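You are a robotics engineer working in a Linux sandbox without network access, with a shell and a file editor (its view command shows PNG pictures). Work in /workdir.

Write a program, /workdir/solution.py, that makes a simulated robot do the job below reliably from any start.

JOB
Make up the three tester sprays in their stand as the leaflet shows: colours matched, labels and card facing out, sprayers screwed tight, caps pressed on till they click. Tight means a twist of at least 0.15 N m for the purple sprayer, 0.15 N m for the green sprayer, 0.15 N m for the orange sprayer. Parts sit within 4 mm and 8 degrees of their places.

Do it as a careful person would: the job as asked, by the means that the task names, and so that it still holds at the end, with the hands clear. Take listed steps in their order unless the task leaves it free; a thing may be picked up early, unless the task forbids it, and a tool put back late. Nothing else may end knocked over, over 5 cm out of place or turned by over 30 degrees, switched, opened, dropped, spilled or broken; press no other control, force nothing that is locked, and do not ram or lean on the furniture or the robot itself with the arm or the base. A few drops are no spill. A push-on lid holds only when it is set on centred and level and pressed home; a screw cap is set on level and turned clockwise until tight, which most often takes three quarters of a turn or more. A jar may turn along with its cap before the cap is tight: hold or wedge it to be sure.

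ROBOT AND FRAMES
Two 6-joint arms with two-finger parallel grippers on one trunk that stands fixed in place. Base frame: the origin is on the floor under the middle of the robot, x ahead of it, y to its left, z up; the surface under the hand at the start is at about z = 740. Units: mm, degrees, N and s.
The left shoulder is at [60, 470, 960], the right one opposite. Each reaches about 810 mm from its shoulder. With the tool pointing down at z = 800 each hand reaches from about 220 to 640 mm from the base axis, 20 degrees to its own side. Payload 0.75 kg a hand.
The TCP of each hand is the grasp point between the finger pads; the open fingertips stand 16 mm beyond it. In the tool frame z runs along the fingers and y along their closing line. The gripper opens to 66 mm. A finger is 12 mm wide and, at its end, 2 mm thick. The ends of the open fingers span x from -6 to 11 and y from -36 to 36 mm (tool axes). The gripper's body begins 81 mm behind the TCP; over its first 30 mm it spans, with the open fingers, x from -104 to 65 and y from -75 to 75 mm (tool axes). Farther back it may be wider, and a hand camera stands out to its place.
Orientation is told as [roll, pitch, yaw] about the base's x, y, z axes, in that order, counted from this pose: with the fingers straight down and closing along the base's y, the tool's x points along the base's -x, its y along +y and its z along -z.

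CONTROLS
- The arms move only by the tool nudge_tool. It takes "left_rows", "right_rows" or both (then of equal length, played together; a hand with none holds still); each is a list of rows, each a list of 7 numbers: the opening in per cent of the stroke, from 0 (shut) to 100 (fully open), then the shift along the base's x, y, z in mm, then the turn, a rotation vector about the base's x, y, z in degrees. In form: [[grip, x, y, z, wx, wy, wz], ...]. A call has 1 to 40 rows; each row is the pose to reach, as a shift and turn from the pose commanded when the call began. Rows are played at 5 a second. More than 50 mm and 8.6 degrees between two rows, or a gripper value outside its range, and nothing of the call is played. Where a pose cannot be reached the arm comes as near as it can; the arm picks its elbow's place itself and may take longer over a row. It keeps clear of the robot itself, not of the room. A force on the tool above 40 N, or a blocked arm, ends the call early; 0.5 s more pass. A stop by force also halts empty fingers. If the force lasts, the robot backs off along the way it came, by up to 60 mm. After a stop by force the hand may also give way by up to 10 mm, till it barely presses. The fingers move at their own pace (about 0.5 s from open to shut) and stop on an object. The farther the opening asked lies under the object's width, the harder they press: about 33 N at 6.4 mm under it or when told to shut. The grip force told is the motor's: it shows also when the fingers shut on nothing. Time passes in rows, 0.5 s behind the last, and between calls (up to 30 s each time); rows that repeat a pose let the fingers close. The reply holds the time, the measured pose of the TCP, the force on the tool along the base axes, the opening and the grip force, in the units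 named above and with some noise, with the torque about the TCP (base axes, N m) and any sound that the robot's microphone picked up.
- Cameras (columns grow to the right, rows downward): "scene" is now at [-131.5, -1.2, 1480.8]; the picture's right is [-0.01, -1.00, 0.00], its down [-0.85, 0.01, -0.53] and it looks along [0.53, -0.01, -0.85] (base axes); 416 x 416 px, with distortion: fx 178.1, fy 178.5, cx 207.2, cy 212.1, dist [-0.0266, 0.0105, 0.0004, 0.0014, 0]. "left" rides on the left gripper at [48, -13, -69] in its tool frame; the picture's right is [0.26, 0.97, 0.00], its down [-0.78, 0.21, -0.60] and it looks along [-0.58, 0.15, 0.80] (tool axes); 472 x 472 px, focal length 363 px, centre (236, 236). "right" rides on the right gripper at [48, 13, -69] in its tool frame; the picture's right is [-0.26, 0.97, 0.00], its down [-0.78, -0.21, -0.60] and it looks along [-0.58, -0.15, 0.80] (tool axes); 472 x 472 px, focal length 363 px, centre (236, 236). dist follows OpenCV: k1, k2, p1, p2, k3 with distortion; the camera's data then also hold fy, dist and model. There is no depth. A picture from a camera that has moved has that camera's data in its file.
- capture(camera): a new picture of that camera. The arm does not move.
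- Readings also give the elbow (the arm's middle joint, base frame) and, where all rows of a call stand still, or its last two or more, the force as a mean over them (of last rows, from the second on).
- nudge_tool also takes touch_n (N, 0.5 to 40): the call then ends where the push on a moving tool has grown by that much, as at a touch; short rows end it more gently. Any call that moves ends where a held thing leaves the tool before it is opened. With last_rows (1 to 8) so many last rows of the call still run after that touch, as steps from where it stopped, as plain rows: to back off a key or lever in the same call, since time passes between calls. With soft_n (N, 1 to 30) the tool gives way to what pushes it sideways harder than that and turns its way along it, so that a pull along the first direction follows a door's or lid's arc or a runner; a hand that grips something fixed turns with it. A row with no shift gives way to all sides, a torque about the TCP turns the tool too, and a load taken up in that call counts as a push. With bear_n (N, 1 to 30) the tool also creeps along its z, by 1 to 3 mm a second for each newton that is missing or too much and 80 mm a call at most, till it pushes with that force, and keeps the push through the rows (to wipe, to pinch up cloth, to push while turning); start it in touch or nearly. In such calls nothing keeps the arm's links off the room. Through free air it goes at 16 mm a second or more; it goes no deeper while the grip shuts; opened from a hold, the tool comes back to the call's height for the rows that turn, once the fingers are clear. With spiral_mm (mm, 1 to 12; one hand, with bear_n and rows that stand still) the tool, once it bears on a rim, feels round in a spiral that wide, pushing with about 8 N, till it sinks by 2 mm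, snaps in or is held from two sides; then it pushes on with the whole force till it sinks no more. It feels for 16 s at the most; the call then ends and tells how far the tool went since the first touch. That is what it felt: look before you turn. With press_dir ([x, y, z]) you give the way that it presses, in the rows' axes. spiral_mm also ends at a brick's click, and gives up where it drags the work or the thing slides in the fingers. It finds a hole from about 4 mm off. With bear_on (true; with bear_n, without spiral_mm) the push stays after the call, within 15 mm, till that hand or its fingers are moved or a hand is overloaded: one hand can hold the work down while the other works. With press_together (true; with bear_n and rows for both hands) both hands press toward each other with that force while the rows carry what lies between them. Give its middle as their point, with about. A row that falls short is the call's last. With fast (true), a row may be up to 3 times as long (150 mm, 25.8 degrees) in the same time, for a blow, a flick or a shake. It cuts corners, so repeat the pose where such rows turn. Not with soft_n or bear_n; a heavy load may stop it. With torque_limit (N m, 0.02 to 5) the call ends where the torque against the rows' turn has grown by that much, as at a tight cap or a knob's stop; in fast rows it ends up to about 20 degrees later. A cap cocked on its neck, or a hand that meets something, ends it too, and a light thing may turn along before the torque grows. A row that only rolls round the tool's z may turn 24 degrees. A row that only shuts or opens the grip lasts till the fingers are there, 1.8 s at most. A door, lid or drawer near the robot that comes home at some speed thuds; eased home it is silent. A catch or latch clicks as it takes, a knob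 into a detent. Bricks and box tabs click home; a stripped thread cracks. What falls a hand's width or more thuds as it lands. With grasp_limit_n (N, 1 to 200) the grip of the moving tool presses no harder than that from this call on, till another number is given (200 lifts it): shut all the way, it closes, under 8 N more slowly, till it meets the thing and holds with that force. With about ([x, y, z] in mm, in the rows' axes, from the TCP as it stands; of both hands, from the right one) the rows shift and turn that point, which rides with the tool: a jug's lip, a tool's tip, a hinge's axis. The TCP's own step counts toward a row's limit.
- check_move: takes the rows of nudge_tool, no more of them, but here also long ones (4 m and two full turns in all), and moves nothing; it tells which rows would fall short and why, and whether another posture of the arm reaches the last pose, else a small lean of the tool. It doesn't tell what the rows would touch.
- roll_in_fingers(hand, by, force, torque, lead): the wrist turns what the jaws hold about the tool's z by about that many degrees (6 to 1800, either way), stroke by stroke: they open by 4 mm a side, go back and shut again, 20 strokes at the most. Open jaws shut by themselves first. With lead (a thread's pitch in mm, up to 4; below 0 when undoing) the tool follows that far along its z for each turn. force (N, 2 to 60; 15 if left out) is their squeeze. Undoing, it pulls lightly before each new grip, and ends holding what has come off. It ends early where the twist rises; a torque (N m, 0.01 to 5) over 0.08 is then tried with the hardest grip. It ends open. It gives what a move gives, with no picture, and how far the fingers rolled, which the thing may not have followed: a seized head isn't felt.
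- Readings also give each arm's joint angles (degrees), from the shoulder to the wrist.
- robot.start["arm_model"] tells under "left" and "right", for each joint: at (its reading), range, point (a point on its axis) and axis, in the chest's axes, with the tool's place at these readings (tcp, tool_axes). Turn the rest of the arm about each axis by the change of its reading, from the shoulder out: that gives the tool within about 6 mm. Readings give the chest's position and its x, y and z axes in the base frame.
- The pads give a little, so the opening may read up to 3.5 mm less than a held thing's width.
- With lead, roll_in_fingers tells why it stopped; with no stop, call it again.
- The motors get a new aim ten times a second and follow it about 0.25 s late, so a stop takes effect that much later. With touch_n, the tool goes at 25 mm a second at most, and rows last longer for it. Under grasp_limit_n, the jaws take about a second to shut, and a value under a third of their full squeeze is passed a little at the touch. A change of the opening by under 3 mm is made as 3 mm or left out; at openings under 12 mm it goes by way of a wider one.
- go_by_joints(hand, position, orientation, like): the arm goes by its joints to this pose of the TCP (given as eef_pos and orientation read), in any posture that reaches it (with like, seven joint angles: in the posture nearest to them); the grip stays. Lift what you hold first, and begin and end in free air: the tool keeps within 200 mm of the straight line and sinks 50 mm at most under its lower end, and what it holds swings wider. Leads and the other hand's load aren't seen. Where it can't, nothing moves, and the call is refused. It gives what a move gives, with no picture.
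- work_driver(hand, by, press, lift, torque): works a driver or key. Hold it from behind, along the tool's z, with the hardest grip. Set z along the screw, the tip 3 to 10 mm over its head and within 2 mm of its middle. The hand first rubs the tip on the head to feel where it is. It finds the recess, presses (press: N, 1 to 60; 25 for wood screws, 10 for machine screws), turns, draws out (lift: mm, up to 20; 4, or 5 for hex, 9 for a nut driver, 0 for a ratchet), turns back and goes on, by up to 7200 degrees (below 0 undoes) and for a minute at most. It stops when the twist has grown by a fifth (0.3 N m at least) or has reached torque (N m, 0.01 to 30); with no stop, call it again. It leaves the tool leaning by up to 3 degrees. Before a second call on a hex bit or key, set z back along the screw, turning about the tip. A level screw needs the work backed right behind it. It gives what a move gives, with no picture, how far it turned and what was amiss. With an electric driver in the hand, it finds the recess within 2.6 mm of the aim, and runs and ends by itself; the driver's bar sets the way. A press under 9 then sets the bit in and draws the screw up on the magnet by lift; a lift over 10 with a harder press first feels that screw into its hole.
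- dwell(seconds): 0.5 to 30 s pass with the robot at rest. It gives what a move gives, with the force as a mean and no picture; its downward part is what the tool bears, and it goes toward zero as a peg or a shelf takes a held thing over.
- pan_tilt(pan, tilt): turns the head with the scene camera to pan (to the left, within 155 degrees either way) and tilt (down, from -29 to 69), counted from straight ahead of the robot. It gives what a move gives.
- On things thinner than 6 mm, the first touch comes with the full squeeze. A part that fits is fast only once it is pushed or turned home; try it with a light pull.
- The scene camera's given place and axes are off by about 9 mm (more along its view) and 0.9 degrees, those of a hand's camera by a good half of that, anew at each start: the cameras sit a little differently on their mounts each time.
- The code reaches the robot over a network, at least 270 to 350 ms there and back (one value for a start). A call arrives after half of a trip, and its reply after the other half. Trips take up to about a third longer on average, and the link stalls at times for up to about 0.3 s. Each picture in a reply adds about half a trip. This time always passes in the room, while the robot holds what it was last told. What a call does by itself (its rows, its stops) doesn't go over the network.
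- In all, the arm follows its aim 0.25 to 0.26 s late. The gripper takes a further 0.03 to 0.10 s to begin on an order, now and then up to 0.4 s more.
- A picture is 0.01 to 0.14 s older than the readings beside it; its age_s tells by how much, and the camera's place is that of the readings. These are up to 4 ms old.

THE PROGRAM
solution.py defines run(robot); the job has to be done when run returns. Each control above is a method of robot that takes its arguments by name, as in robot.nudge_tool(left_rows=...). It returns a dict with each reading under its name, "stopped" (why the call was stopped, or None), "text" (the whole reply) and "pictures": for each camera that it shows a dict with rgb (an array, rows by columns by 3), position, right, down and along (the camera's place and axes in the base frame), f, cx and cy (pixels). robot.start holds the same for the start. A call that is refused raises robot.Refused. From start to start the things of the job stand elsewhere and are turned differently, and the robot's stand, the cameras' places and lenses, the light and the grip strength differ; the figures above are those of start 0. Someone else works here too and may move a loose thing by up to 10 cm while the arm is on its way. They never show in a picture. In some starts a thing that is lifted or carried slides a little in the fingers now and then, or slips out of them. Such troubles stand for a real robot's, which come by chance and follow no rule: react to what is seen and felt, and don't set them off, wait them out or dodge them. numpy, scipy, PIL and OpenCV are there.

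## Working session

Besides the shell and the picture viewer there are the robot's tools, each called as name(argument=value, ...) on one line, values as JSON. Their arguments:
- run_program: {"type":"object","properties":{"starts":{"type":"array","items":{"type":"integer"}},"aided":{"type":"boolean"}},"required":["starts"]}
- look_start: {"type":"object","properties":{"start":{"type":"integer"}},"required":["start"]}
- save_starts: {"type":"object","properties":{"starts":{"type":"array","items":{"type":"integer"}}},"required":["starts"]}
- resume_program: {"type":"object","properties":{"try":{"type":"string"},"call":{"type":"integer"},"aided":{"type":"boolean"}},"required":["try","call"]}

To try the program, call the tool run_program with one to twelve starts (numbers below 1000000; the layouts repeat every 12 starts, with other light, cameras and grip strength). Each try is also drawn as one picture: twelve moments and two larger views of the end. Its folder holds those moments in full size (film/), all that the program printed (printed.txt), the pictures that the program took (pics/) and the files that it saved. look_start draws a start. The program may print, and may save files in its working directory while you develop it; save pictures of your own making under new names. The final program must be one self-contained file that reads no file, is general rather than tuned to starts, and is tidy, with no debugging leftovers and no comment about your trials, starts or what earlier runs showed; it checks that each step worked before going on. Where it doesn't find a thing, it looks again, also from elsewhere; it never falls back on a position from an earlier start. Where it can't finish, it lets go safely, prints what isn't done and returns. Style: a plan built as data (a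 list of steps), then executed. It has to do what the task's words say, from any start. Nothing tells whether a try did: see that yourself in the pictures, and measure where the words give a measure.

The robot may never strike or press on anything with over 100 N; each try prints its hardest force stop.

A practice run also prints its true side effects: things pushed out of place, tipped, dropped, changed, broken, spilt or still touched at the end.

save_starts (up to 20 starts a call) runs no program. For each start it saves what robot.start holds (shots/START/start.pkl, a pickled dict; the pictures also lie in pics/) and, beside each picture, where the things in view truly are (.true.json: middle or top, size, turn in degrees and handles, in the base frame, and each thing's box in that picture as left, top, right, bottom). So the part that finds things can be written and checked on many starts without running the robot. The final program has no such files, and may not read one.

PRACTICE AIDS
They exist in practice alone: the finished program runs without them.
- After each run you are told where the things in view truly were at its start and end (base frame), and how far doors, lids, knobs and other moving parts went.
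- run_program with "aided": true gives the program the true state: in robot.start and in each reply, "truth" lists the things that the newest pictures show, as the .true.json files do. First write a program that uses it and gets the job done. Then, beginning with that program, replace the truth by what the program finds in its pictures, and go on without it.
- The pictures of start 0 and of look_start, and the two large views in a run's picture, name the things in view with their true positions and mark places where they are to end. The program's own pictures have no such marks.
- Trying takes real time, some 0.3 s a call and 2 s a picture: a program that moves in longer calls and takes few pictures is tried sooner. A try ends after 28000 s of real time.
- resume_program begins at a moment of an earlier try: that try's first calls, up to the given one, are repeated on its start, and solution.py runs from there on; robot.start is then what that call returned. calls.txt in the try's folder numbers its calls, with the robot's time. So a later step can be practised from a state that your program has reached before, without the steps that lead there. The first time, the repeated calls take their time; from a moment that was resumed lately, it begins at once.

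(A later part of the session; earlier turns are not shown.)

```bash
cd /workdir && cat src/f_plan.py src/g_bench.py
```

```text
# ---------------------------------------------------------------- planning

PAD = np.array([3.2, 0, 15.4])    # the middle between the fingertips, in the tool frame
BACK_OFF = 36.0
ROUND = ("cartridge", "sprayer", "cap")


def finger_balls():
    rows = []
    for back in (0, 3, 6.5, 10.5, 15, 20, 26, 33, 41, 50, 60, 72, 86):
        wide = min(back, 65)
        xs, ys = np.linspace(-1.2 - 0.358 * wide, 8.6 + 0.202 * wide, 4), np.linspace(0.099 * wide, 2 + 0.437 * wide, 3)
        rows += [(x, y, 15.4 - back, 0.05 * back) for x in xs for y in ys if x in xs[[0, 3]] or y != ys[1]]
    return np.array(rows)


FINGER_BALLS = finger_balls()
BODY_BALLS = np.array([(x, y, -91, 14) for x in (-12, 5) for y in range(-66, 67, 22)]
                      + [(x, 0, -107, 27) for x in (-45, -65, -88)] + [(53.5, y, -82, 17) for y in (-12, 12)]
                      + [(28, 0, -98, 18), (0, -25, -122, 30), (0, 25, -122, 30), (0, 0, -160, 40), (0, 0, -200, 42)], float)


def hand_balls(gap):
    """Balls (x, y, z, radius in the tool frame) that cover the gripper."""
    finger = FINGER_BALLS + [0, gap / 2, 0, 0]
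    return np.r_[finger, finger * [1, -1, 1, 1], BODY_BALLS]


def part_balls(part):
    """Balls (in the part's frame) that roughly fill it."""
    balls = []
    for block in part.shape.blocks:
        radius = min(max(block[3:6].min(), 2.5), 11)
        spans = np.maximum(block[3:6] - radius, 0)
        grid = itertools.product(*(np.linspace(-s, s, int(np.ceil(2 * s / max(radius, 6))) + 1) for s in spans))
        balls += [(*block[:3] + point, radius) for point in grid]
    return np.array(balls)


class Grasps:
    """The ways to hold a kind of part. Along the second axis of poses lie those that its symmetry makes alike."""
    SECTIONS = {    # height on the part, width there, reaches of the fingertips past that place, cost
        "bottle": [(85, 22, (7,), 0)],
        "cartridge": [(40.5, 21.2, (3, 6), 0), (26, 14.3, (3,), 2)],
        "sprayer": [(13, 30.8, (3, 8), 0), (18, 30.8, (7,), 0.2), (5, 30.8, (5,), 0.4), (-15, 3.6, (6,), 5),
                    (-40, 3.6, (6,), 7)],
        "cap": [(15, 25.5, (3, 8), 0), (8, 25.5, (5,), 0.5)]}

    def __init__(self, kind):
        leans, turns = np.arange(-170.0, 181, 10), np.arange(0, 360.0, 15)
        if kind == "card":
            ways = [(pose([0, y, 48], rz(turn) @ ry(180 - lean)), 1, 8, abs(y) / 40)
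                    for y in (-40, -20, 0, 20, 40) for turn in (90, -90) for lean in leans if abs(lean) < 85]
            turns = np.zeros(1)
        else:
            ways = [(pose(height * UP, ry(180 - lean)), width, reach, cost + (reach < 4) * 0.7)
                    for height, width, reaches, cost in self.SECTIONS[kind] for reach in reaches for lean in leans
                    if kind != "bottle" or abs(lean) < 95]
        poses = np.array([T @ pose(reach * UP - PAD) for T, _, reach, _ in ways])
        self.widths, self.costs = np.array([(width, cost) for _, width, _, cost in ways]).T
        self.poses = pose(R=rz(turns)) @ poses[:, None]
        if kind == "bottle":
            self.poses = self.poses.reshape(-1, 1, 4, 4)
            self.widths, self.costs = np.repeat(self.widths, len(turns)), np.repeat(self.costs, len(turns))
        shape = SHAPES[kind, None if kind == "card" else 0]
        for k, (T, width) in enumerate(zip(self.poses[:, 0], self.widths)):
            balls = hand_balls(width + 3)
            if (shape.distance(carry(T, balls[:, :3])) - balls[:, 3] * (balls[:, 2] < -25)).min() < 1.2:
                self.costs[k] = np.inf


GRASPS = {kind: Grasps(kind) for kind in ("bottle", "cartridge", "sprayer", "cap", "card")}
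LIFT = {"bottle": 40, "cartridge": 48, "sprayer": 85, "cap": 32, "card": 36}
Leg = collections.namedtuple("Leg", "cost hand first last width place")    # first, last: the grasp at both ends


class Planner:
    """Chooses grasps, ways and viewpoints that keep clear of what is on the bench."""

    def __init__(self, calibration, bodies, clutter):
        self.calibration, self.bodies, self.clutter = calibration, bodies, clutter

    def beside(self, bodies):
        return Planner(self.calibration, self.bodies + bodies, self.clutter)

    def room(self, T, balls, skip=(), most=30.0):
        """For each pose, how far these balls stay from all else. The table and the stand may be brushed."""
        points = carry(T.reshape(-1, 4, 4), balls[:, :3]).reshape(-1, 3)
        radii = np.resize(balls[:, 3], len(points))
        room = np.minimum(points[:, 2] - TABLE + 3, self.clutter.distance(points)) - radii
        for body in self.bodies:
            if body not in skip:
                near = np.flatnonzero(norm(points - body.middle) < body.radius + radii + most)
                local = carry(inv(body.T), points[near])
                close = np.maximum(body.shape.bounds[0] - local, local - body.shape.bounds[1]).max(1) < radii[near] + most
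                near, apart = near[close], body.shape.distance(local[close]) + (body.kind == "stand")
                room[near] = np.minimum(room[near], apart - radii[near])
        return np.minimum(room.reshape(*T.shape[:-2], len(balls)).min(-1), most)

    def forearm_room(self, hand, q):
        elbow, wrist, _ = links(hand, q)
        return self.room(pose([wrist + share * (elbow - wrist) for share in (0.2, 0.45, 0.7, 1)]), np.array([[0, 0, 0, 34.0]])).min(0)

    def access(self, hand, T, width, lift, skip):
        """The cost of holding something with the tool at each of these poses; infinite where it cannot be done.

        With skip None, only the table counts as an obstacle.
        """
        balls, cost = hand_balls(width + 9), np.full(len(T), np.inf)
        ok = np.flatnonzero((T[:, 2, 2] < 0.05) & (norm(T[:, :3, 3] - HAND * T[:, :3, 2] - SHOULDER[hand]) < 615))
        room = np.minimum((T[ok, 2, :3] @ balls[:, :3].T - balls[:, 3]).min(1) + T[ok, 2, 3] - TABLE + 3, 14)
        ok, room = ok[room > 1.5], room[room > 1.5]
        stops = np.array([T[ok], T[ok] @ pose(-BACK_OFF * UP), shifted(T[ok], lift * UP)])
        q = self.calibration.angles(hand, stops)
        spare = np.where(np.ptp(q, axis=0).max(1) < 50, leeway(q).min(0), -1)
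        for back in (0, BACK_OFF / 2, BACK_OFF) if skip is not None else ():
            alive = (room > 1.5) & (spare > 2)
            room[alive] = np.minimum(room[alive], self.room(stops[0, alive] @ pose(-back * UP), balls, skip, 14))
        if skip is not None:
            room = np.minimum(room, self.forearm_room(hand, q[0]))
        tilt = angle(T[ok, :3, 2], -UP)
        cost[ok] = np.where((room > 1.5) & (spare > 2), 12 / room.clip(1) + 8 / spare.clip(1) + (tilt / 55) ** 2
                            + (T[ok, 2, 1] / 0.4) ** 2 + abs(q[0, :, 5]) / 250, np.inf)
        return cost

    def grasp_costs(self, part, place, skip):
        """Costs by hand, way and turn of holding the part at this place."""
        grasps, lift = GRASPS[part.kind], LIFT[part.kind] if place[2, 3] > TABLE + 3 and place[2, 2] > 0.5 else 25
        costs = np.full((2,) + grasps.poses.shape[:2], np.inf)
        for hand, cost in zip(HANDS, costs):
            for width in np.unique(grasps.widths):
                ways = (grasps.widths == width) & np.isfinite(grasps.costs)
                T = (place @ grasps.poses[ways]).reshape(-1, 4, 4)
                cost[ways] = self.access(hand, T, width, lift, skip).reshape(-1, cost.shape[1])
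        return costs + grasps.costs[:, None] / 2

    def free_spots(self, part, count):
        """Places on the table with room round them, spread out, those nearest to both arms first."""
        spots = np.array(list(itertools.product(range(270, 640, 20), range(-500, 300, 20), [TABLE])))
        room = self.room(pose(spots), np.array([[0, 0, 90, 0.0], [0, 0, 60, 0], [0, 0, 130, 0]]), [part], 90)
        flat = pose(spots + 87 * UP)
        room = np.minimum(room, self.room(flat, np.array([[0, 0, 0, 0.0]]), [part], 90))
        for body in self.bodies:
            if body is not part:
                room = np.minimum(room, body.shape.distance(carry(inv(body.T), spots + 12 * UP)))
        worth = np.where(room > 42, room.clip(0, 75) * 3 - norm(spots[:, :2] - [320, 0]), -np.inf)
        chosen = []
        while len(chosen) < count and worth.max() > -np.inf:
            chosen.append(spots[worth.argmax()])
            worth[norm(spots - chosen[-1]) < 50 + 15 * len(chosen)] = -np.inf
        return chosen

    def rests(self, part):
        """Poses on the table at which the part may be put down on its way."""
        rests = []
        for spot in self.free_spots(part, 6) if part.kind != "card" else ():
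            if part.kind != "sprayer":
                rests += [pose(spot, rz(turn)) for turn in (range(0, 360, 45) if part.kind == "bottle" else [0])]
            if part.kind == "sprayer" or (part.kind in ROUND and part.axis[2] < 0.7):
                lying = pose(part.shape.blocks[:, 3].max() * UP, ry(90)) @ pose(-part.shape.blocks[0, 2] * UP)
                rests += [pose(spot, rz(turn)) @ lying for turn in range(0, 360, 60)]
        balls = part_balls(part)
        return [rest for rest in rests if self.room(shifted(rest, 8 * UP), balls, [part]) > 6]

    def route(self, part, goal):
        """The first leg of the cheapest way to the goal or, with no goal, to any rest."""
        places = [part.T] + [goal] * (goal is not None)
        costs = [self.grasp_costs(part, T, [part]) for T in places]
        checked = set(range(len(places)))
        if costs[0].min() < np.inf and (goal is None or (costs[0].min(2) + costs[1].min(2)).min() > 12):
            places += self.rests(part)
            costs += [self.grasp_costs(part, T, None) for T in places[len(costs):]]
        while True:
            best = np.array([c.min(2).ravel() for c in costs])
            legs = np.array([(b + best).min(1) for b in best]) + 3
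            legs[:, 0] = np.inf
            left = np.where((np.arange(len(places)) == 1) | (goal is None), 0, np.inf)
            for _ in range(3):
                left = np.minimum(left, (legs + left).min(1))
            stops = [(legs[0] + left).argmin()]
            while 0 < left[stops[-1]] < np.inf:
                stops.append((legs[stops[-1]] + left).argmin())
            if checked.issuperset(stops):
                break
            for k in set(stops) - checked:
                costs[k] = self.grasp_costs(part, places[k], [part])
                checked.add(k)
        to, grasps = stops[0], GRASPS[part.kind]
        hand, way = np.unravel_index((best[0] + best[to]).argmin(), costs[0].shape[:2])
        ends = [grasps.poses[way, costs[k][hand, way].argmin()] for k in (0, to)]
        return Leg(legs[0, to] + left[to], HANDS[hand], *ends, grasps.widths[way], places[to])

    def stroke(self, sprayer):
        """The hand and its grasps, five degrees apart, for the best clockwise stroke on the collar."""
        best = (np.inf, None, None)
        for hand, lean in itertools.product(HANDS, (0, 10, 20, 30, 40, 50, 60, -30, -45)):
            grasps = pose(R=rz(np.arange(540, 0, -5.0))) @ pose(11 * UP, ry(180 - lean)) @ pose(6 * UP - PAD)
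            cost = self.access(hand, sprayer.T @ grasps, 35, 10, [sprayer])
            spin = self.calibration.angles(hand, sprayer.T @ grasps)[:, 5]
            for count, first in itertools.product((11, 16, 21, 26), range(72)):
                span = slice(first, first + count)
                value = cost[span].max() + 100 / count + 100 * (abs(np.diff(spin[span])).max() > 30)
                if value < best[0]:
                    best = (value, hand, grasps[span])
        if best[0] > 100:
            raise Trouble(f"no hand can turn the {sprayer}")
        return best[1:]

    def poke(self, cap):
        """The hand and its pose for pressing on the middle of the cap's top with shut fingers."""
        poses = cap.T @ np.array([pose(25 * UP, rz(turn) @ ry(180 - lean)) @ pose(-PAD - [np.sign(lean) * 4.9, 0, 0])
                                  for turn in range(0, 360, 15) for lean in range(0, 61, 10)])
        costs = np.array([self.access(hand, poses, 0, 20, [cap]) for hand in HANDS])
        if not np.isfinite(costs.min()):
            raise Trouble(f"no hand can press the {cap}")
        hand, best = np.unravel_index(costs.argmin(), costs.shape)
        return HANDS[hand], inv(cap.T) @ poses[best]

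    def way(self, hand, start, end, balls, skip=()):
        """Joint angles to go through from start to end with these balls on the tool."""
        def raised(q, by):
            return np.clip(q - by * np.array([0, 1, -0.35, 0, -0.65, 0]), JOINT_LOW + 1, JOINT_HIGH - 1)

        lifts = (0, 6, 13, 22, 34)
        paths = [[start, raised(start, a), raised(end, b), end] for a in lifts for b in lifts]
        paths += [[start, raised(start, a), np.r_[start[0], PARKED[1:]], np.r_[end[0], PARKED[1:]], raised(end, a), end]
                  for a in lifts[1:4]]
        worth = []
        for path in paths:
            rows = subdivide(hand, path, 0.6)
            T = self.calibration.tool(hand, rows)
            room = np.minimum(self.room(T, balls, skip), self.forearm_room(hand, rows))
            steps = norm(np.diff(T[:, :3, 3], axis=0))
            gone = np.r_[0, np.cumsum(steps)]
            wanted = np.minimum(28, np.minimum(room[0] + 0.25 * gone, room[-1] + 0.25 * (gone[-1] - gone)) - 2)
            worth.append((min(0, (room - wanted).min()), -len(T), room[1:-1].min(initial=30) - min(room[0], room[-1], 4)))
        best = max(range(len(paths)), key=lambda k: worth[k])
        if worth[best][2] < -3:
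            raise Trouble(f"the {hand} arm has no clear way")
        return paths[best][1:]

    def viewpoint(self, part, points, arms, taken, facing=None):
        """The hand and joint angles for a good look at the points, from another side than the eyes already taken."""
        target, best = points.mean(0), (-np.inf, None, None)
        eyes = np.array([target + rz(turn) @ ry(90 - height)[:, 2] * far for turn in range(0, 360, 20)
                         for height in (25, 40, 55, 72) for far in (165, 215, 280)])
        others = [b for b in self.bodies if b is not part and norm(b.middle - target) < b.radius + 200]
        worth = np.array([np.mean(~np.any([b.shape.hides(carry(inv(b.T), points), carry(inv(b.T), eye)) for b in others]
                                          + [self.clutter.distance(points + 0.2 * (eye - points)) < 0], 0)) for eye in eyes])
        worth -= norm(eyes - target) / 600 + sum(np.exp(-(angle(eyes - target, eye - target) / 35) ** 2) for eye in taken)
        if facing is not None:
            worth += 1.5 * np.minimum(unit(eyes - target) @ facing, 0.7)
        for hand, arm in arms.items():
            T = np.array([[aim_camera(hand, eye, target, spin) for spin in (0, 70, -70, 140, -140)] for eye in eyes])
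            q = self.calibration.angles(hand, T)
            value = np.where(leeway(q) > 5, worth[:, None] - abs(q - arm.q).max(-1) / 400, -np.inf)
            value -= 0.15 * arm.parked
            for k in zip(*np.unravel_index(np.argsort(-value, axis=None)[:150], value.shape)):
                if value[k] > best[0] and min(self.room(T[k], hand_balls(OPEN)), self.forearm_room(hand, q[k])) > 24:
                    best = (value[k], hand, q[k])
        if best[1] is None:
            raise Trouble(f"there is no way to look at the {part}")
        return best[1:]


# ----------------------------------------------------------------- looking

TOUR = {
    "left": [(2, 0, 109, -8, 56, 142), (-50, -4, 115, 41, 51, 124), (-68, 28, 71, 35, 63, 146), (-56, 35, 62, 40, 58, 134),
             (-49, 50, 35, 37, 67, 145), (-38, 29, 66, 34, 69, 148), (-37, 34, 58, 35, 70, 66), (-41, 31, 56, -1, 77, -4),
             (-52, 30, 63, -4, 78, -16), (-34, 38, 61, -35, 61, -119), (-51, 14, 82, 1, 106, -4)],
    "right": [(43, -13, 124, -14, 83, 8), (23, 37, 56, -35, 105, -81), (41, 29, 69, -31, 61, -154), (63, 37, 56, -44, 93, -108),
              (63, 30, 70, -7, 109, 2), (44, 33, 58, -17, 83, 7), (-5, 20, 83, 6, 101, -13), (12, 29, 66, 37, 72, 95),
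              (30, 48, 45, 30, 52, 141), (5, 40, 52, 25, 64, 159), (-8, 42, 48, 36, 66, 143), (-15, 26, 73, 26, 61, 133),
              (19, 1, 112, 35, 56, 110), (1, -5, 115, 28, 69, 77)]}


class Bench:
    """What the robot knows of the bench, and how it finds that out."""

    def __init__(self, robot):
        self.calibration, self.bodies = Calibration(), []
        self.arms = {hand: Arm(robot, hand, self.calibration) for hand in HANDS}
        self.planner = self.stand = self.pockets = None

    def get(self, kind, colour=None):
        return next((b for b in self.bodies if (b.kind, b.colour) == (kind, colour)), None)

    def besides(self, part):
        return [b for b in self.bodies if b is not part]

    def other(self, arm):
        return self.arms[HANDS[arm.hand == HANDS[0]]]

    def go(self, arm, q, part=None, grasp=None):
        """Takes an arm, and the part that it holds, to these joint angles."""
        balls, other = hand_balls(max(arm.gap, arm.opening)), self.other(arm)
        if part is not None:
            held = part_balls(part)
            balls = np.r_[balls, np.c_[carry(inv(grasp), held[:, :3]), held[:, 3]]]
        arm.follow(self.planner.beside(other.bodies(other.q)).way(arm.hand, arm.q, q, balls, [part]))

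    def park(self, arm):
        if not arm.parked:
            self.go(arm, PARKED)

    def travel(self, arm, q, part=None, grasp=None):
        """Goes there once the other arm is out of the way."""
        self.park(self.other(arm))
        self.go(arm, q, part, grasp)

    def look(self, arm):
        view, other = arm.look(), self.other(arm)
        view.other_arm = other.bodies(other.q)
        return view

    def tour(self):
        """Pictures of the whole bench."""
        views = []
        for arm in self.arms.values():
            for q in TOUR[arm.hand]:
                arm.follow([np.array(q, float)])
                views.append(arm.look())
            arm.follow([PARKED])
        return views

    def survey(self):
        """Calibrates the cameras and finds the things."""
        for arm in self.arms.values():
            arm.reset()
        views = self.tour()
        self.calibration.take_in(views)
        cloud = self.calibration.from_features()
        place = outline_places(views, SHAPES["stand", None], POCKET_TOP, np.arange(-30, 31, 3.0))[0][1]
        self.stand = Body("stand", None, place)
        fit(self.stand, views, [], (4, 4, 4, 0.5, 0.5, 3))
        yaw = heading(self.stand.T[:3, 0])
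        self.stand.T = pose([*self.stand.p[:2], TABLE], rz(yaw))
        self.calibration.from_edges(self.stand, [], (10, 7, 5, 3, 2, 2))
        self.bodies.append(self.stand)
        for kind, level in (("high rack", 60), ("low rack", 22)):
            rack, score = find_fixture(views, kind, level, yaw + np.array([-4, 0, 4]), self.bodies)
            self.bodies += [rack] * int(score > 0.5)
        card, score = find_card(views, yaw, self.bodies)
        foot = Body("foot", None, pose([*card.p[:2], TABLE], rz(heading(card.T[:3, 0]))))
        note("card", card, score=score, foot=fit(foot, views, self.bodies + [card], ON_TABLE), at=foot.p - card.p)
        self.bodies += [foot, card]
        self.pockets = read_pockets(views, self.stand, self.bodies)
        self.stand.shape = stand_shape(self.pockets)
        bottles = find_bottles(views, self.bodies)[:3]
        self.bodies += bottles
        for bottle in bottles:
            read_label(views, bottle, self.bodies)
        for colour in range(3):
            self.bodies += [part for merit, part in guess_round_parts(views, colour, ROUND, self.bodies) if merit > 1.2]
        clutter = Clutter(views, carry(self.calibration.trunk(), cloud), self.bodies)
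        self.planner = Planner(self.calibration, self.bodies, clutter)

    def looks(self, part, count, facing=None):
        """Pictures of a part from several sides."""
        views, points = [], carry(part.T, part.shape.edges[::4, :3])
        for _ in range(count):
            hand, q = self.planner.viewpoint(part, points, self.arms, [v.eye for v in views], facing)
            self.travel(self.arms[hand], q)
            if self.arms[hand].opening < OPEN:
                self.arms[hand].jaws(OPEN)
            views.append(self.arms[hand].look())
        return views

    def spot(self, part, views):
        """Looks for the part anywhere in the views, and tells whether it is there."""
        others = self.besides(part)
        if part.kind == "bottle":
            for bottle in find_bottles(views, others):
                if not read_label(views, bottle, others) or bottle.colour == part.colour:
                    turns = [bottle.T @ pose(R=rz(turn)) for turn in ((0, 90, 180, 270) if bottle.colour is None else (0,))]
                    part.T = max(turns, key=lambda T: T[:3, 0] @ part.T[:3, 0])
                    return True
            return False
        guesses = [guess for merit, guess in guess_round_parts(views, part.colour, (part.kind,), others) if merit > 1.2]
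        if guesses:
            part.T = guesses[0].T
        return bool(guesses)

    def locate(self, part):
        """Finds a part that is no longer where it was: nearby at first, then on the whole bench."""
        part.T = pose([*part.p[:2], TABLE])  @ pose(R=part.T[:3, :3])
        if not (self.spot(part, self.looks(part, 4)) or self.spot(part, self.tour())):
            raise Trouble(f"the {part} is nowhere to be seen")
        note("located", part)
```

```bash
cd /workdir && cat src/h_job.py dev/rec.py dev/e6.py dev/lk.py dev/ld.py
```

```text
# ---------------------------------------------------------------- handling

Fitting = collections.namedtuple("Fitting", "holder height mouth rest play squeeze")
FITTINGS = {    # what takes the part, its final height there, how far above that it enters and first rests, its play, N
    "bottle": Fitting("stand", POCKET_FLOOR, POCKET_TOP - POCKET_FLOOR, 0, 1.6, 22),
    "cartridge": Fitting("bottle", POCKET_FLOOR + NECK_TOP - FLANGE, FLANGE, 0, 1.2, 15),
    "sprayer": Fitting("cartridge", POCKET_FLOOR + 80, 77, 4.8, 2.0, 20),
    "cap": Fitting("sprayer", POCKET_FLOOR + 80 + COLLAR_TOP, 20, 3, 1.4, 12),
    "card": Fitting("stand", SLOT_FLOOR, SLOT_TOP - SLOT_FLOOR, 0, 1.4, 20)}
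SLIDES = [pose()] + [pose(shift) for shift in ([0, 0, 6], [0, 0, 12], [0, 0, -6], [6, 0, 0], [-6, 0, 0])] + [
    pose(PAD - 6 * UP, ry(turn)) @ pose(6 * UP - PAD) for turn in (-24, -12, 12, 24)]
WIDE = (12, 8, 5, 3, 2, 2)    # pixels that successive rounds of a fit search


def held_doubt(part, tool, shift, turn):
    """How sure a part's pose in the fingers is, as an information matrix."""
    at_pads = np.eye(6)
    at_pads[:3, 3:] = np.radians(np.cross(np.eye(3), carry(tool, PAD - 5 * UP) - part.p)).T
    spread = np.array([shift, 0.7, shift, 0.7 * turn, turn, 0.7 * turn])
    rows = block_diag(tool[:3, :3].T, tool[:3, :3].T) @ at_pads / spread[:, None]
    return rows.T @ rows


class Hold:
    """An arm with a part in its fingers; grasp is the tool's pose in the part's frame."""

    def __init__(self, arm, part, grasp):
        self.arm, self.part, self.grasp = arm, part, grasp

    @property
    def T(self):
        return self.arm.T @ inv(self.grasp)

    @property
    def tip(self):
        """The part's lower end, in the tool frame."""
        return carry(inv(self.grasp), self.part.shape.bounds[0] * UP)

    def tool_pose(self, place, wanted):
        """The tool's pose with the part at the place; a round part is turned to bring it near the wanted one."""
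        if self.part.kind not in ROUND:
            return place @ self.grasp
        turn = place[:3, :3].T @ wanted[:3, :3] @ self.grasp[:3, :3].T
        return place @ pose(R=rz(np.degrees(np.arctan2(turn[1, 0] - turn[0, 1], turn[0, 0] + turn[1, 1])))) @ self.grasp


class Handling(Bench):
    """Takes parts and puts them down."""
    hold = None

    def home(self, part):
        """Where the part is to end."""
        if part is self.stand:
            return part.T
        x, y = (SLOT_X, 0) if part.kind == "card" else (0, POCKET_YS[self.pockets.index(part.colour)])
        return self.stand.T @ pose([x, y, FITTINGS[part.kind].height])

    def holder(self, part):
        kind = FITTINGS[part.kind].holder
        return self.stand if kind == "stand" else self.get(kind, part.colour)

    def widest(self, part, T, width):
        """The widest opening with which the fingers can come to this pose."""
        stops = T @ pose(np.outer([0, -BACK_OFF / 2, -BACK_OFF], UP))
        gaps = np.minimum(width + np.array([30, 22, 15, 9]), OPEN)
        rooms = np.array([self.planner.room(stops, hand_balls(gap), [part], 6).min() for gap in gaps])
        return gaps[np.argmax(rooms > rooms.max() - 0.5)]

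    def above(self, arm, T, height):
        """The pose raised by that much, or as far as the arm reaches."""
        raised = shifted(T, np.outer(np.linspace(height, 0, 9), UP))
        return raised[np.argmax(leeway(arm.angles(raised)) > 1)]

    def approach(self, part, arm, grasp, width):
        """Brings the open fingers before the part, and measures it from there."""
        near = part.T @ grasp @ pose(-BACK_OFF * UP)
        self.travel(arm, arm.angles(self.above(arm, near, 45)))
        if arm.gap < OPEN - 3 and self.planner.room(arm.T, hand_balls(OPEN)) > 5:
            arm.jaws(OPEN)
        views = [self.look(arm)]
        arm.opening = self.widest(part, part.T @ grasp, width)
        arm.line(near)
        views.append(self.look(arm))
        believed, upright = part.T, abs(part.axis[2]) > 0.995
        score = fit(part, views, self.bodies, (2, 2, 1.2, 2 - 1.6 * upright, 2 - 1.6 * upright, 3), WIDE, 0.3)
        note("approach", part, score=score, moved=offset(part.T, believed))
        if score < 0.35:
            raise Trouble(f"the {part} is not where it was")

    def grip(self, part, arm, T, width, force):
        """Shuts the fingers on the part with the tool at this pose."""
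        arm.settle(T, 1.0, PAD, 3)
        arm.jaws(0, force)
        if arm.squeeze < 0.6 * force:
            arm.jaws(0, force)
        if not max(width - 4.5, -1) < arm.gap < width + 3:
            raise Trouble(f"the fingers missed the {part}")

    def let_go(self, part, arm):
        """Opens the fingers and draws them back."""
        arm.jaws(min(self.widest(part, arm.T, arm.gap), arm.gap + 16))
        self.hold = None
        arm.line(arm.T @ pose(-BACK_OFF * UP), pace=0.5)
        clear = self.above(arm, arm.T, 30)
        arm.opening = max(arm.opening, OPEN * (self.planner.room(np.array([arm.T, clear]), hand_balls(OPEN)).min() > 5))
        arm.line(clear)

    def take(self, part, leg):
        """Grips the part and lifts it."""
        arm = self.arms[leg.hand]
        self.approach(part, arm, leg.first, leg.width)
        arm.settle(part.T @ leg.first @ pose(-14 * UP), 1.5, PAD, 2)
        self.grip(part, arm, part.T @ leg.first, leg.width, FITTINGS[part.kind].squeeze)
        aside = carry(inv(arm.T) @ part.T @ leg.first, PAD) * [0, 1, 0]
        self.hold = Hold(arm, part, inv(part.T) @ arm.T @ pose(aside))
        arm.line(self.above(arm, arm.T, max(LIFT[part.kind], 45)), pace=0.4)
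        self.measure([arm])

    def measure(self, arms, holder=None):
        """Measures how the part sits in the fingers. Returns how the holder is shifted in the same pictures."""
        hold, part, views = self.hold, self.hold.part, [self.look(arm) for arm in arms]
        tool, tries = views[0].tool, []
        for slide in SLIDES:
            part.T = tool @ slide @ inv(hold.grasp)
            score = fit(part, views, self.bodies, held_doubt(part, tool, len(arms), 1.5 * len(arms)), WIDE, 1.2)
            tries.append((score + 0.07 * (not tries), part.T))
        score, part.T = max(tries, key=lambda pair: pair[0])
        shift, scores = np.zeros(3), None
        if holder is not None:
            believed = holder.T
            scores = fit_together([(part, held_doubt(part, tool, 2, 3)), (holder, (1.8, 1.8, 1.8, 0.3, 0.3, 1))],
                                  views, self.bodies, WIDE[1:], 1.2)
            mouth = carry(inv(believed), self.home(part)[:3, 3] * UP + holder.p * [1, 1, 0])
            shift, holder.T = carry(holder.T, mouth) - carry(believed, mouth), believed
        note("measure", part, k=int(np.argmax([t[0] for t in tries])), score=score, both=np.round(scores or 0, 2).tolist(),
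             moved=offset(inv(tool) @ part.T, inv(hold.grasp)), shift=shift, gap=hold.arm.gap)
        if score < 0.25:
            raise Trouble(f"the {part} is not seen in the fingers")
        hold.grasp = inv(part.T) @ tool
        return shift

    def call_helper(self, place, wanted):
        """Brings the other hand's camera to where it sees the held part go to the place."""
        arm, part, helper = self.hold.arm, self.hold.part, self.other(self.hold.arm)
        planner = self.planner.beside(arm.bodies(arm.q) + arm.bodies(arm.angles(self.hold.tool_pose(place, wanted))))
        points = part.shape.edges[::4, :3]
        points = np.r_[carry(shifted(place, FITTINGS[part.kind].mouth * UP), points), carry(place, points)]
        eye = (arm.T @ MOUNT[arm.hand])[:3, 3]
        _, q = planner.viewpoint(part, points, {helper.hand: helper}, [eye], None if part.kind in ROUND else -place[:3, 0])
        helper.opening = OPEN
        self.go(helper, q)
        return helper

    def lower(self, T, start, end):
        """Lowers the tool from start to end above the pose T. Returns the height at which it stays."""
        arm = self.hold.arm
        heights = np.r_[start - 7, np.linspace(start - 13, end - 2.5, max(int((start - end) / 18) + 1, 1) + 1)]
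        for height in sorted({max(height, end - 2.5) for height in heights}, reverse=True):
            arm.line(shifted(T, height * UP), pace=0.3)
            reached = (carry(arm.T, self.hold.tip) - carry(T, self.hold.tip))[2]
            note("down", height=height, off=carry(arm.T, self.hold.tip) - carry(shifted(T, height * UP), self.hold.tip), force=arm.force)
            if reached > height + 5:
                break
        return reached

    def put(self, place, wanted, holder):
        """Sets the held part down at the place, in a holder or on the table, and lets go."""
        hold, arm, part = self.hold, self.hold.arm, self.hold.part
        _, _, mouth, rest, play, _ = FITTINGS[part.kind] if holder else Fitting(None, 0, 2, 0, 3, 0)
        self.travel(arm, arm.angles(self.above(arm, hold.tool_pose(place, wanted), mouth + 22)), part, hold.grasp)
        part.T = hold.T
        arms = [arm] + ([self.call_helper(place, wanted)] if holder else [])
        height, shift = mouth + 3, self.measure(arms, holder)
        for attempt in range(7):
            aside = rz(137.0 * attempt)[:, 0] * play * 0.6 * (attempt > 1)
            for again in (bool(holder), False)[not holder:]:
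                T = hold.tool_pose(shifted(place, shift + aside), wanted)
                if norm(carry(arm.T, hold.tip) - carry(shifted(T, height * UP), hold.tip)) > play * 0.4:
                    arm.settle(shifted(T, height * UP), play * 0.45, hold.tip)
                shift = self.measure(arms, holder) if again else shift
            height = self.lower(T, height, rest)
            if height < rest + 4.5:
                shift = self.measure(arms, holder)
                miss = part.p - place[:3, 3] - shift
                note("seated", part, miss=miss)
                if miss[2] < rest + 4 and norm(miss[:2]) < 5 or not holder:
                    break
            height = min(height + 5, mouth + 3) if height > rest + 4.5 else mouth + 3
            arm.line(shifted(T, height * UP), pace=0.3)
            shift = self.measure(arms, holder)
        else:
            raise Trouble(f"the {part} does not go into its place")
        self.let_go(part, arm)
        part.T = hold.tool_pose(shifted(place, rest * UP), wanted) @ inv(hold.grasp)
        score = fit(part, [self.look(a) for a in arms], self.bodies, (2, 2, 2, 0.5, 0.5, 4), WIDE, 1.0)
        note("put", part, score=score, off=part.p - place[:3, 3], lean=angle(part.axis, place[:3, 2]))
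        if score < 0.3:
            raise Trouble(f"the {part} did not stay where it was put")

    def bring(self, part, home=True):
        """Brings the part home, by way of rests where one grasp will not do; or only out of the way."""
        for _ in range(4):
            goal = self.home(part) if home else None
            if home and self.holder(part) is not self.stand:
                goal[:2, 3] = self.holder(part).middle[:2]
            leg = self.planner.route(part, goal)
            note("route", part, cost=leg.cost, hand=leg.hand, lean=angle(leg.first[:3, 2], -UP), to=leg.place[:3, 3])
            if not np.isfinite(leg.cost):
                raise Trouble(f"there is no way to move the {part}")
            self.take(part, leg)
            self.put(leg.place, leg.place @ leg.last, self.holder(part) if leg.place is goal else None)
            if leg.place is goal or not home:
                return

    def tighten(self, sprayer):
        """Screws the sprayer down in strokes, with a grip that slips before the thread can suffer."""
        sprayer.T = pose(sprayer.p)
        hand, grasps = self.planner.stroke(sprayer)
        arm, twists = self.arms[hand], []
        self.approach(sprayer, arm, grasps[0], 31)
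        poses = pose(sprayer.p) @ grasps
        path = arm.angles(shifted(poses, -np.outer(1 + np.arange(len(poses)) / 24, UP)))
        for _ in range(int(1000 / 5 / (len(poses) - 1)) + 1):
            self.grip(sprayer, arm, poses[0], 31, 25)
            for k in range(5, len(poses), 5):
                arm.follow(path[k - 4:k + 1])
                twists.append(arm.torque[2])
                if twists[-1] > 0.2 + np.median(twists[:-1] or [0.05]):
                    note("tight", sprayer, hand=hand, lean=angle(poses[0, :3, 2], -UP), stroke=len(poses), twists=np.round(twists, 2).tolist())
                    arm.follow(path[k - 1:k])
                    self.let_go(sprayer, arm)
                    sprayer.T[2, 3] = self.home(sprayer)[2, 3]
                    return
            arm.jaws(44)
            arm.follow(arm.angles(poses[::-1]))
        self.let_go(sprayer, arm)
        raise Trouble(f"the {sprayer} does not get tight")

    def press(self, cap):
        """Presses on the cap with shut fingers till it clicks."""
        cap.T = pose(cap.p)
        hand, grasp = self.planner.poke(cap)
        arm = self.arms[hand]
        self.approach(cap, arm, grasp, 36)
        T = pose(cap.p) @ grasp
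        arm.jaws(0)
        arm.settle(shifted(T, 4 * UP), 0.8, PAD)
        arm.heard = ""
        for force in range(0, 33, 4):
            arm.follow([arm.angles(shifted(T, -2 * UP))], pace=0.4, push=np.array([0, 0, -force, 0, 0, 0.0]))
            note("press", cap, force=force, off=offset(arm.T, T), felt=arm.force, true=tr(cap))
            if "click" in arm.heard:
                break
        arm.line(shifted(T, 30 * UP), pace=0.4)
        arm.jaws(OPEN)

# ---- dev recorder
import pickle,time,traceback,base64,zlib
np.set_printoptions(precision=1,suppress=True,linewidth=200)
class Rec:
    def __init__(s,robot):
        global REC
        REC=s;s.robot=robot;s.Refused=robot.Refused;s.start=robot.start;s.log=[('start',{},s.slim(robot.start),0)];s.t0=time.time();s.looks=[];s.snaps={};s.truth=None;s.job=None;s.base=0;s.clock=0
    def slim(s,o):
        o={k:v for k,v in o.items() if k not in('pictures','arm_model')}
        if 'text' in o: o['text']='\n'.join(l for l in o['text'].split('\n') if l.split(':')[0] not in o and 'joints allow' not in l)
        return o
    def __getattr__(s,name):
        def call(**k):
            try: o=getattr(s.robot,name)(**k)
            except s.Refused as e:
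                s.log.append((name,k,{'refused':str(e)},time.time()-s.t0));raise
            s.log.append((name,k,s.slim(o),time.time()-s.t0));s.truth=o.get('truth') if name=='capture' else None;s.clock=o.get('clock',s.clock)
            if s.log[-1][2].get('text','').strip() and name!='capture': print('   [%d] >>'%s.n,s.log[-1][2]['text'].strip()[:300].replace('\n',' / '))
            return o
        return call
    @property
    def n(s): return s.base+len(s.log)-1
    def save(s): pickle.dump(dict(log=s.log,looks=s.looks,snaps=s.snaps,field=s.job.planner.clutter.field.astype(np.float16) if s.job and s.job.planner else None),open('log.pkl','wb'))
def bodies_state(job): return [(b.kind,b.colour,b.T.copy()) for b in job.bodies]
def snap(tag):
    j=REC.job;c=j.calibration;K=c.KEPT
    REC.snaps[tag]=dict(call=REC.n,x=c.x[:K].copy(),info=np.linalg.inv(np.linalg.inv(c.info)[:K,:K]),bodies=bodies_state(j),pockets=j.pockets,
        arms={h:{k:v for k,v in a.__dict__.items() if k not in('robot','calibration','heard')} for h,a in j.arms.items()},extra={k:set(v) for k,v in j.__dict__.items() if isinstance(v,set)})
    print(f'== {tag} call {REC.n} t={REC.clock:.0f}')
def restore(job,blob):
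    S,filled=pickle.loads(zlib.decompress(base64.b64decode(blob)));c=job.calibration;c.x=np.array(S['x']);c.mean=c.x.copy();c.info=np.array(S['info']);REC.base=S['call']
    job.bodies[:]=[Body(k,col,np.array(T)) for k,col,T in S['bodies']];job.stand=job.bodies[0];job.pockets=S['pockets'];job.__dict__.update(S['extra'])
    for h,a in job.arms.items(): a.__dict__.update(S['arms'][h])
    C=Clutter.__new__(Clutter);C.field=ndimage.distance_transform_edt(~filled,10.)-5;job.planner=Planner(c,job.bodies,C)
_look=Arm.look
def look(arm):
    v=_look(arm);REC.looks.append(dict(call=REC.n,hand=v.hand,gap=v.gap,T=v.T.copy(),tool=v.tool.copy(),bodies=bodies_state(REC.job),truth=REC.truth));return v
Arm.look=look
TNAMES={**{('bottle',i):b+' tester bottle' for i,b in enumerate(('lavender','lime','sandal'))},('card',None):'tester card',
 **{(k,i):c+n for i,c in enumerate(COLOURS) for n,k in((' scent cartridge','cartridge'),(' sprayer','sprayer'),(' spray cap','cap'))}}
def note(what,part=None,**k):
    s=f'[{REC.n}] {what} {part or ""} '+' '.join(f'{a}={v:.2f}' if isinstance(v,(float,np.floating)) else f'{a}={v}' for a,v in k.items())
    for t in REC.truth or []:
        if part is not None and t['name']==TNAMES.get((part.kind,part.colour)):
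            s+=f" TRUE mine-{part.middle-t['centre']} tilt {t['tilt']}/{angle(part.axis,UP):.1f} yaw {t['yaw']:.0f}"+(f"/{wrap(heading(part.T[:3,0])-90):.0f}" if part.kind in('bottle','card') else '')
    print(s)
def tr(part):
    for t in REC.log[-1][2].get('truth') or []:
        if t['name']==TNAMES.get((part.kind,part.colour)): return f"{t['centre']} y{t['yaw']:.0f} t{t['tilt']}"
def run(robot):
  r=Rec(robot)
  try:
    j=r.job=Handling(r);restore(j,BLOB)
    for c in range(3): s=j.get('sprayer',c);s.T=pose([*j.get('bottle',c).p[:2],830.8])
    for c in range(3): j.tighten(j.get('sprayer',c));print(tr(j.get('sprayer',c)))
    snap('tight')
    for c in range(3):
        cap=j.get('cap',c);j.bring(cap);snap(f'cap{c}');j.press(cap)
    snap('caps');j.bring(j.get('card'));snap('card')
  except Exception: traceback.print_exc(file=__import__('sys').stdout)
  finally: r.save()
exec(open('/workdir/dev/ld.py').read())
def looks(run):
    "dict call -> view (posed as in the run) with bodies before the look, truth"
    run='/workdir/runs/'+run;D=pickle.load(open(run+'/log.pkl','rb'))
    fs=sorted([f for f in glob.glob(run+'/pics/*.png') if not f.endswith('scene.png') and '/000_' not in f],key=lambda f:int(os.path.basename(f).split('_')[0]))
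    fs=fs[len(fs)-len(D['looks']):]
    class Lazy(dict):
        def __missing__(s,c):
            k=s.calls.index(c);l=D['looks'][k];v=View(l['hand'],loadpic(fs[k]),l['gap']);v.T=l['T'];v.tool=l['tool'];v.call=c
            v.bodies=[Body(*b) for b in l['bodies']];v.truth={NAMES[t['name']]:t for t in l['truth'] or [] if t['name'] in NAMES};v.info=l;s[c]=v;return v
    L=Lazy();L.calls=[l['call'] for l in D['looks']];L.D=D;return L
def get(B,k,c=None): return next(b for b in B if (b.kind,b.colour)==(k,c))
if __name__=='__main__':
    ims=[]
    for a in sys.argv[2:]:
        run,cs=a.split(':');L=looks(run)
        for c in cs.split(','):
            v=L[int(c.rstrip('o'))];im=draw(v,v.bodies if c.endswith('o') else [],1,c.endswith('o'));cv2.putText(im,c,(5,20),0,.6,(255,255,0),2);ims.append(im)
    n=int(sys.argv[1]);sheet([ims[i:i+n] for i in range(0,len(ims),n)])
import glob,json,pickle,os,sys,time
os.environ.setdefault('OMP_NUM_THREADS','1')
from PIL import Image
for _f in sorted(glob.glob('/workdir/src/*.py')): exec(compile(open(_f).read(),_f,'exec'))
np.set_printoptions(precision=2,suppress=True,linewidth=200)
if 'View' not in globals():
  class View:
    def __init__(s,hand,pic,gap=66):
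        s.hand=hand;s.rgb=pic['rgb'];s.f=pic['f'];s.centre=np.array([pic['cx'],pic['cy']])-.5
        s.T=pose(pic['position'],Rotation.from_matrix(np.transpose([pic['right'],pic['down'],pic['along']])).as_matrix())
        s.q=inverse(hand,s.T@inv(MOUNT[hand]))
def loadpic(f):
    p=json.load(open(f[:-4]+'.json'));p['rgb']=np.array(Image.open(f).convert('RGB'));return p
def loadviews(run,skip0=True):
    V=[]
    for f in sorted(glob.glob(run+'/pics/*.png'),key=lambda f:int(os.path.basename(f).split('_')[0])):
        h=f[:-4].split('_')[-1]
        if h=='scene' or (skip0 and '/000_' in f): continue
        v=View(h,loadpic(f),66);v.name=os.path.basename(f)[:-4];V.append(v)
    return V
def truth(s):
    T={}
    for c in ['scene','left','right']:
        for t in json.load(open(f'/workdir/shots/{s}/pics/000_{c}.true.json'))['things']: T[t['name']]=t
    return T
def readq(o,h): return inverse(h,pose(o[h+'_eef_pos'],Rotation.from_euler('xyz',o[h+'_orientation'],degrees=True).as_matrix()@np.diag([-1,1,-1])))
def loadrun(run):
    "views of a recorded run, with gap, truth and call number"
    L=pickle.load(open(run+'/log.pkl','rb'));V=loadviews(run);k=0;last=L[0][2]
    for i,(n,kw,o,t) in enumerate(L):
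        if 'left_finger_gap' in o:last=o
        if n=='capture' and kw['camera']!='scene':
            v=V[k];k+=1;v.gap=last[v.hand+'_finger_gap'];v.truth=o.get('truth');v.call=i
    return L,V
def draw(view,bodies,k=2,fingers=True):
    im=cv2.resize((255*np.clip(view.rgb/190.,0,1)**.7).astype(np.uint8),None,fx=k,fy=k,interpolation=cv2.INTER_CUBIC)
    for b in bodies+(view.fingers() if fingers else []):
        e=Edges(b,view,bodies if b.kind!='finger' else []);e.locate()
        for p in e.pixels: cv2.circle(im,(int((p[0]+.5)*k*8-4),int((p[1]+.5)*k*8-4)),7,(0,255,255),-1,cv2.LINE_AA,3)
    return np.ascontiguousarray(im[::-1,::-1])
def sheet(rows,out='/workdir/m.png'):
    W=max(sum(i.shape[1] for i in r) for r in rows);H=sum(max(i.shape[0] for i in r) for r in rows);M=np.zeros((H,W,3),np.uint8);y=0
    for r in rows:
        x=0
        for i in r: M[y:y+i.shape[0],x:x+i.shape[1]]=i;x+=i.shape[1]
        y+=max(i.shape[0] for i in r)
    Image.fromarray(M).save(out)
NAMES={**{b+' tester bottle':('bottle',i) for i,b in enumerate(('lavender','lime','sandal'))},'tester card':('card',None),
 **{c+n:(k,i) for i,c in enumerate(COLOURS) for n,k in((' scent cartridge','cartridge'),(' sprayer','sprayer'),(' spray cap','cap'))}}
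def truepose(t):
    k=NAMES[t['name']][0];mid={'bottle':46,'cartridge':22,'sprayer':-6.8,'cap':12.5,'card':27.5}[k]
    R=rz(t['yaw']+90) if k in('bottle','card') and t['tilt']<10 else rz(t['yaw'])@ry(t['tilt'])
    return pose(np.array(t['centre'])-R[:,2]*mid,R)
```

```bash
cd /workdir && ls runs | tail -20 && cut -c1-230 runs/013_start24/printed.txt | head -80
```

```text
004_start8
005_start0
005_start1
005_start11
005_start3
005_start4
005_start7
006_start0
007_start12
007_start14
007_start17
007_start21
008_start24
009_start24
010_start24
010_start26
011_start24
011_start36
012_start24
013_start24
[357] approach purple sprayer score=0.63 moved=[ 1.9  1.6 -0.7 -0.  -0.2 -0. ] TRUE mine-[-0.9  1.9 -0.7] tilt 0/0.2 yaw -166
[423] tight purple sprayer hand=left lean=40.00 stroke=16 twists=[0.03, 0.02, 0.03, 0.04, 0.07, 0.03, 0.02, 0.02, 0.05, 0.04, 0.05, 0.06, 0.05, 0.07, 0.05, 0.04, 0.03, 0.03, 0.02, 0.01, 0.06, 0.11, 0.34]
[550.0, 16.0, 819.0] y0 t0
[432] approach green sprayer score=0.58 moved=[ 0.9 -2.  -0.2 -0.2  0.1 -0. ] TRUE mine-[-0.8  1.  -0.2] tilt 0/0.3 yaw -179
[487] tight green sprayer hand=right lean=30.00 stroke=21 twists=[0.06, 0.07, 0.07, 0.05, 0.05, 0.02, 0.04, 0.02, 0.06, 0.04, 0.05, 0.06, 0.06, 0.07, 0.05, 0.09, 0.06, 0.06, 0.05, 0.05, 0.05, 0.12, 0.39]
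[549.0, -59.0, 819.0] y-12 t0
[495] approach orange sprayer score=0.62 moved=[ 1.5 -0.3 -0.   0.2  0.2 -0. ] TRUE mine-[-1.   1.3 -0. ] tilt 0/0.3 yaw -156
[546] tight orange sprayer hand=right lean=20.00 stroke=26 twists=[0.03, 0.01, 0.02, 0.07, 0.05, 0.1, 0.01, 0.05, 0.03, 0.01, 0.09, 0.06, 0.04, 0.08, 0.09, 0.06, 0.05, 0.08, 0.03, 0.07, 0.06, 0.12, 0.33]
[551.0, -136.0, 819.0] y15 t0
== tight call 550 t=1057
[550] route purple cap cost=17.59 hand=left lean=130.00 to=[296.2 110.8 752.8]
[556] approach purple cap score=0.72 moved=[ 0.2  1.2  0.5 -0.2 -0.3 -0. ] TRUE mine-[-0.9  2.5  1.2] tilt 0/179.9 yaw -85
[565] measure purple cap k=0 score=0.66 both=0 moved=[-0.5  0.2  0.2  0.2  0.3 -0.2] shift=[0. 0. 0.] gap=25.50 TRUE mine-[-0.5  2.5  1. ] tilt 1/179.0 yaw -85
[568] measure purple cap k=0 score=0.67 both=0 moved=[-0.2 -0.   0.6  0.3 -0.5 -0.3] shift=[0. 0. 0.] gap=25.50 TRUE mine-[-0.5  1.1  0.9] tilt 89/90.4 yaw -19
[572] down  height=-2.00 off=[ 0.1 -0.2  3.3] force=[-1.6  5.9  8.6]
[573] down  height=-2.50 off=[ 0.6 -0.8  3.6] force=[-2.4  2.7  7.9]
[574] measure purple cap k=0 score=0.64 both=0 moved=[-0.8  0.6  3.4 -0.2  5.9  0.3] shift=[0. 0. 0.] gap=25.50 TRUE mine-[-1.9  0.8 -0.9] tilt 90/83.6 yaw -31
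[574] seated purple cap miss=[-0.9 -1.4 -2. ] TRUE mine-[-1.9  0.8 -0.9] tilt 90/83.6 yaw -31
[578] put purple cap score=0.84 off=[-0.5  0.2  1.6] lean=0.98 TRUE mine-[-0.6  1.2  1.5] tilt 90/89.3 yaw -31
[578] route purple cap cost=8.95 hand=left lean=60.00 to=[550.1  17.9 849.5] TRUE mine-[-0.6  1.2  1.5] tilt 90/89.3 yaw -31
[583] approach purple cap score=0.80 moved=[-0.1  0.6 -0.7  2.8 -1.7  0.1] TRUE mine-[-0.7  1.8  0.1] tilt 90/92.6 yaw -31
[591] measure purple cap k=0 score=0.70 both=0 moved=[-1.4  0.2  0.8  0.4 -1.8 -0.7] shift=[0. 0. 0.] gap=25.50 TRUE mine-[-0.4  1.5  0.2] tilt 90/90.8 yaw -31
[597] measure purple cap k=0 score=0.74 both=[0.68, 0.63] moved=[-0.3  0.3  0.3 -0.5 -0.3  0.7] shift=[ 0.3 -0.5 -1.1] gap=25.50 TRUE mine-[ 0.4  1.4 -0.6] tilt 179/0.5 yaw -7
[603] measure purple cap k=0 score=0.72 both=[0.59, 0.63] moved=[ 0.6 -0.8 -1.5  1.2 -1.4 -1.8] shift=[-1.  -0.2 -0.7] gap=25.50 TRUE mine-[-1.1  2.  -0.7] tilt 179/2.6 yaw -7
[608] down  height=16.00 off=[ 0.5 -0.2  4.4] force=[-2.4  2.5  7.1]
[609] down  height=10.00 off=[ 2.9 -2.5 10.9] force=[-2.6  3.3  6.6]
[612] measure purple cap k=0 score=0.66 both=[0.56, 0.61] moved=[-0.5 -0.3 -0.  -0.4 -1.2  0.7] shift=[-0.9 -0.4 -0.2] gap=25.20 TRUE mine-[-1.   3.7  0.4] tilt 177/1.5 yaw -8
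[618] measure purple cap k=0 score=0.71 both=[0.61, 0.57] moved=[ 0.4  0.5  0.2 -0.8  2.8  1.3] shift=[-0.8 -0.8 -0.3] gap=25.20 TRUE mine-[-0.8  1.7  0.1] tilt 177/3.2 yaw -7
[623] down  height=16.00 off=[ 0.7 -1.   4.2] force=[-1.1  0.   3.8]
[624] down  height=10.00 off=[ 1.9 -1.9  9.7] force=[-1.4  2.3  7.5]
[627] measure purple cap k=0 score=0.75 both=[0.67, 0.58] moved=[-0.6  0.4 -0.3 -0.2  1.4  0.2] shift=[-0.2 -0.8 -0.4] gap=25.20 TRUE mine-[-0.3  2.1 -0.2] tilt 178/1.4 yaw -8
[633] measure purple cap k=0 score=0.71 both=[0.62, 0.55] moved=[ 0.3 -0.1 -0.2  0.4  0.4 -0.8] shift=[-0.4 -0.8 -0.6] gap=25.20 TRUE mine-[-1.3  1.9 -0.7] tilt 179/1.5 yaw -9
[638] down  height=16.00 off=[-0.1 -0.2  4.3] force=[-1.6  0.9  4.6]
[639] down  height=10.00 off=[ 2.2 -1.9 10.1] force=[-2.7  1.4  6.5]
[642] measure purple cap k=0 score=0.76 both=[0.68, 0.55] moved=[-0.3  0.5  0.1 -0.7  2.   1.2] shift=[ 0.2 -0.9 -0.5] gap=25.00 TRUE mine-[-0.5  1.7 -1.7] tilt 178/2.5 yaw -9
[648] measure purple cap k=0 score=0.77 both=[0.67, 0.58] moved=[ 0.2 -0.4 -0.5  0.3 -0.3 -0.4] shift=[ 0.3 -0.9 -0.4] gap=25.00 TRUE mine-[-0.9  2.6  0.1] tilt 179/1.1 yaw -9
[653] down  height=16.00 off=[ 1.6 -1.3  4.4] force=[-2.6  1.8  2.1]
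[654] down  height=10.00 off=[ 2.5 -1.5  9.9] force=[0.3 0.  6.7]
[657] measure purple cap k=0 score=0.75 both=[0.65, 0.59] moved=[ 0.5  0.1 -0.6 -0.4  2.7  0.9] shift=[ 0.4 -1.2 -0.9] gap=25.00 TRUE mine-[-0.9  1.7 -1.1] tilt 178/3.0 yaw -11
[663] measure purple cap k=0 score=0.76 both=[0.67, 0.56] moved=[-0.3 -0.1  0.1  0.4 -1.  -0.9] shift=[ 0.1 -1.1 -0.2] gap=25.00 TRUE mine-[-1.2  2.9 -0.6] tilt 178/1.0 yaw -11
[668] down  height=16.00 off=[-0.3 -0.1  3.9] force=[ 0.5 -0.4  4. ]
[669] down  height=10.00 off=[ 2.3 -2.4 10.1] force=[-3.5  3.2  7. ]
[672] measure purple cap k=0 score=0.76 both=[0.65, 0.56] moved=[ 0.6 -0.4 -1.  -0.3  2.6  0.9] shift=[ 0.2 -1.2 -0.3] gap=25.00 TRUE mine-[-0.1  2.  -0.4] tilt 178/2.9 yaw -12
[678] measure purple cap k=0 score=0.74 both=[0.67, 0.55] moved=[-0.3  0.5  0.3  0.2 -0.3 -0.8] shift=[ 0.2 -1.4 -0.3] gap=25.00 TRUE mine-[-1.1  1.5 -1. ] tilt 179/1.2 yaw -12
[681] down  height=16.00 off=[ 0.5 -0.   4. ] force=[-2.2  1.   4.4]
[682] down  height=10.00 off=[ 2.9 -2.4  9.8] force=[-2.9  2.7  6. ]
[685] measure purple cap k=0 score=0.76 both=[0.7, 0.52] moved=[ 0.   0.1 -0.8 -0.   2.3  0.2] shift=[ 0.4 -1.5 -0.1] gap=24.80 TRUE mine-[-0.9  1.7 -0.3] tilt 177/2.7 yaw -14
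[690] measure purple cap k=0 score=0.85 both=[0.73, 0.54] moved=[-0.2  0.3  0.6 -0.   0.1 -0.1] shift=[ 0.3 -1.8 -0.1] gap=24.80 TRUE mine-[-1.1  1.3 -2.2] tilt 180/0.3 yaw -13
[695] down  height=16.00 off=[ 0.2 -0.7  3.5] force=[-2.3  1.5  6.1]
[696] down  height=10.00 off=[ 3.  -2.4 10. ] force=[-2.1  3.4  5.5]
[699] measure purple cap k=0 score=0.76 both=[0.68, 0.54] moved=[ 0.2 -0.3 -0.5  0.  -0.5  0.1] shift=[ 0.1 -1.5 -0.6] gap=24.80 TRUE mine-[-0.8  2.6  0.1] tilt 180/0.2 yaw -14
Traceback (most recent call last):
  File "solution.py", line 1930, in run
    cap=j.get('cap',c);j.bring(cap);snap(f'cap{c}');j.press(cap)
                       ~~~~~~~^^^^^
  File "solution.py", line 1825, in bring
    self.put(leg.place, leg.place @ leg.last, self.holder(part) if leg.place is goal else None)
    ~~~~~~~~^^^^^^^^^^^^^^^^^^^^^^^^^^^^^^^^^^^^^^^^^^^^^^^^^^^^^^^^^^^^^^^^^^^^^^^^^^^^^^^^^^^
  File "solution.py", line 1806, in put
    raise Trouble(f"the {part} does not go into its place")
<run_path>.Trouble: the purple cap does not go into its place
```

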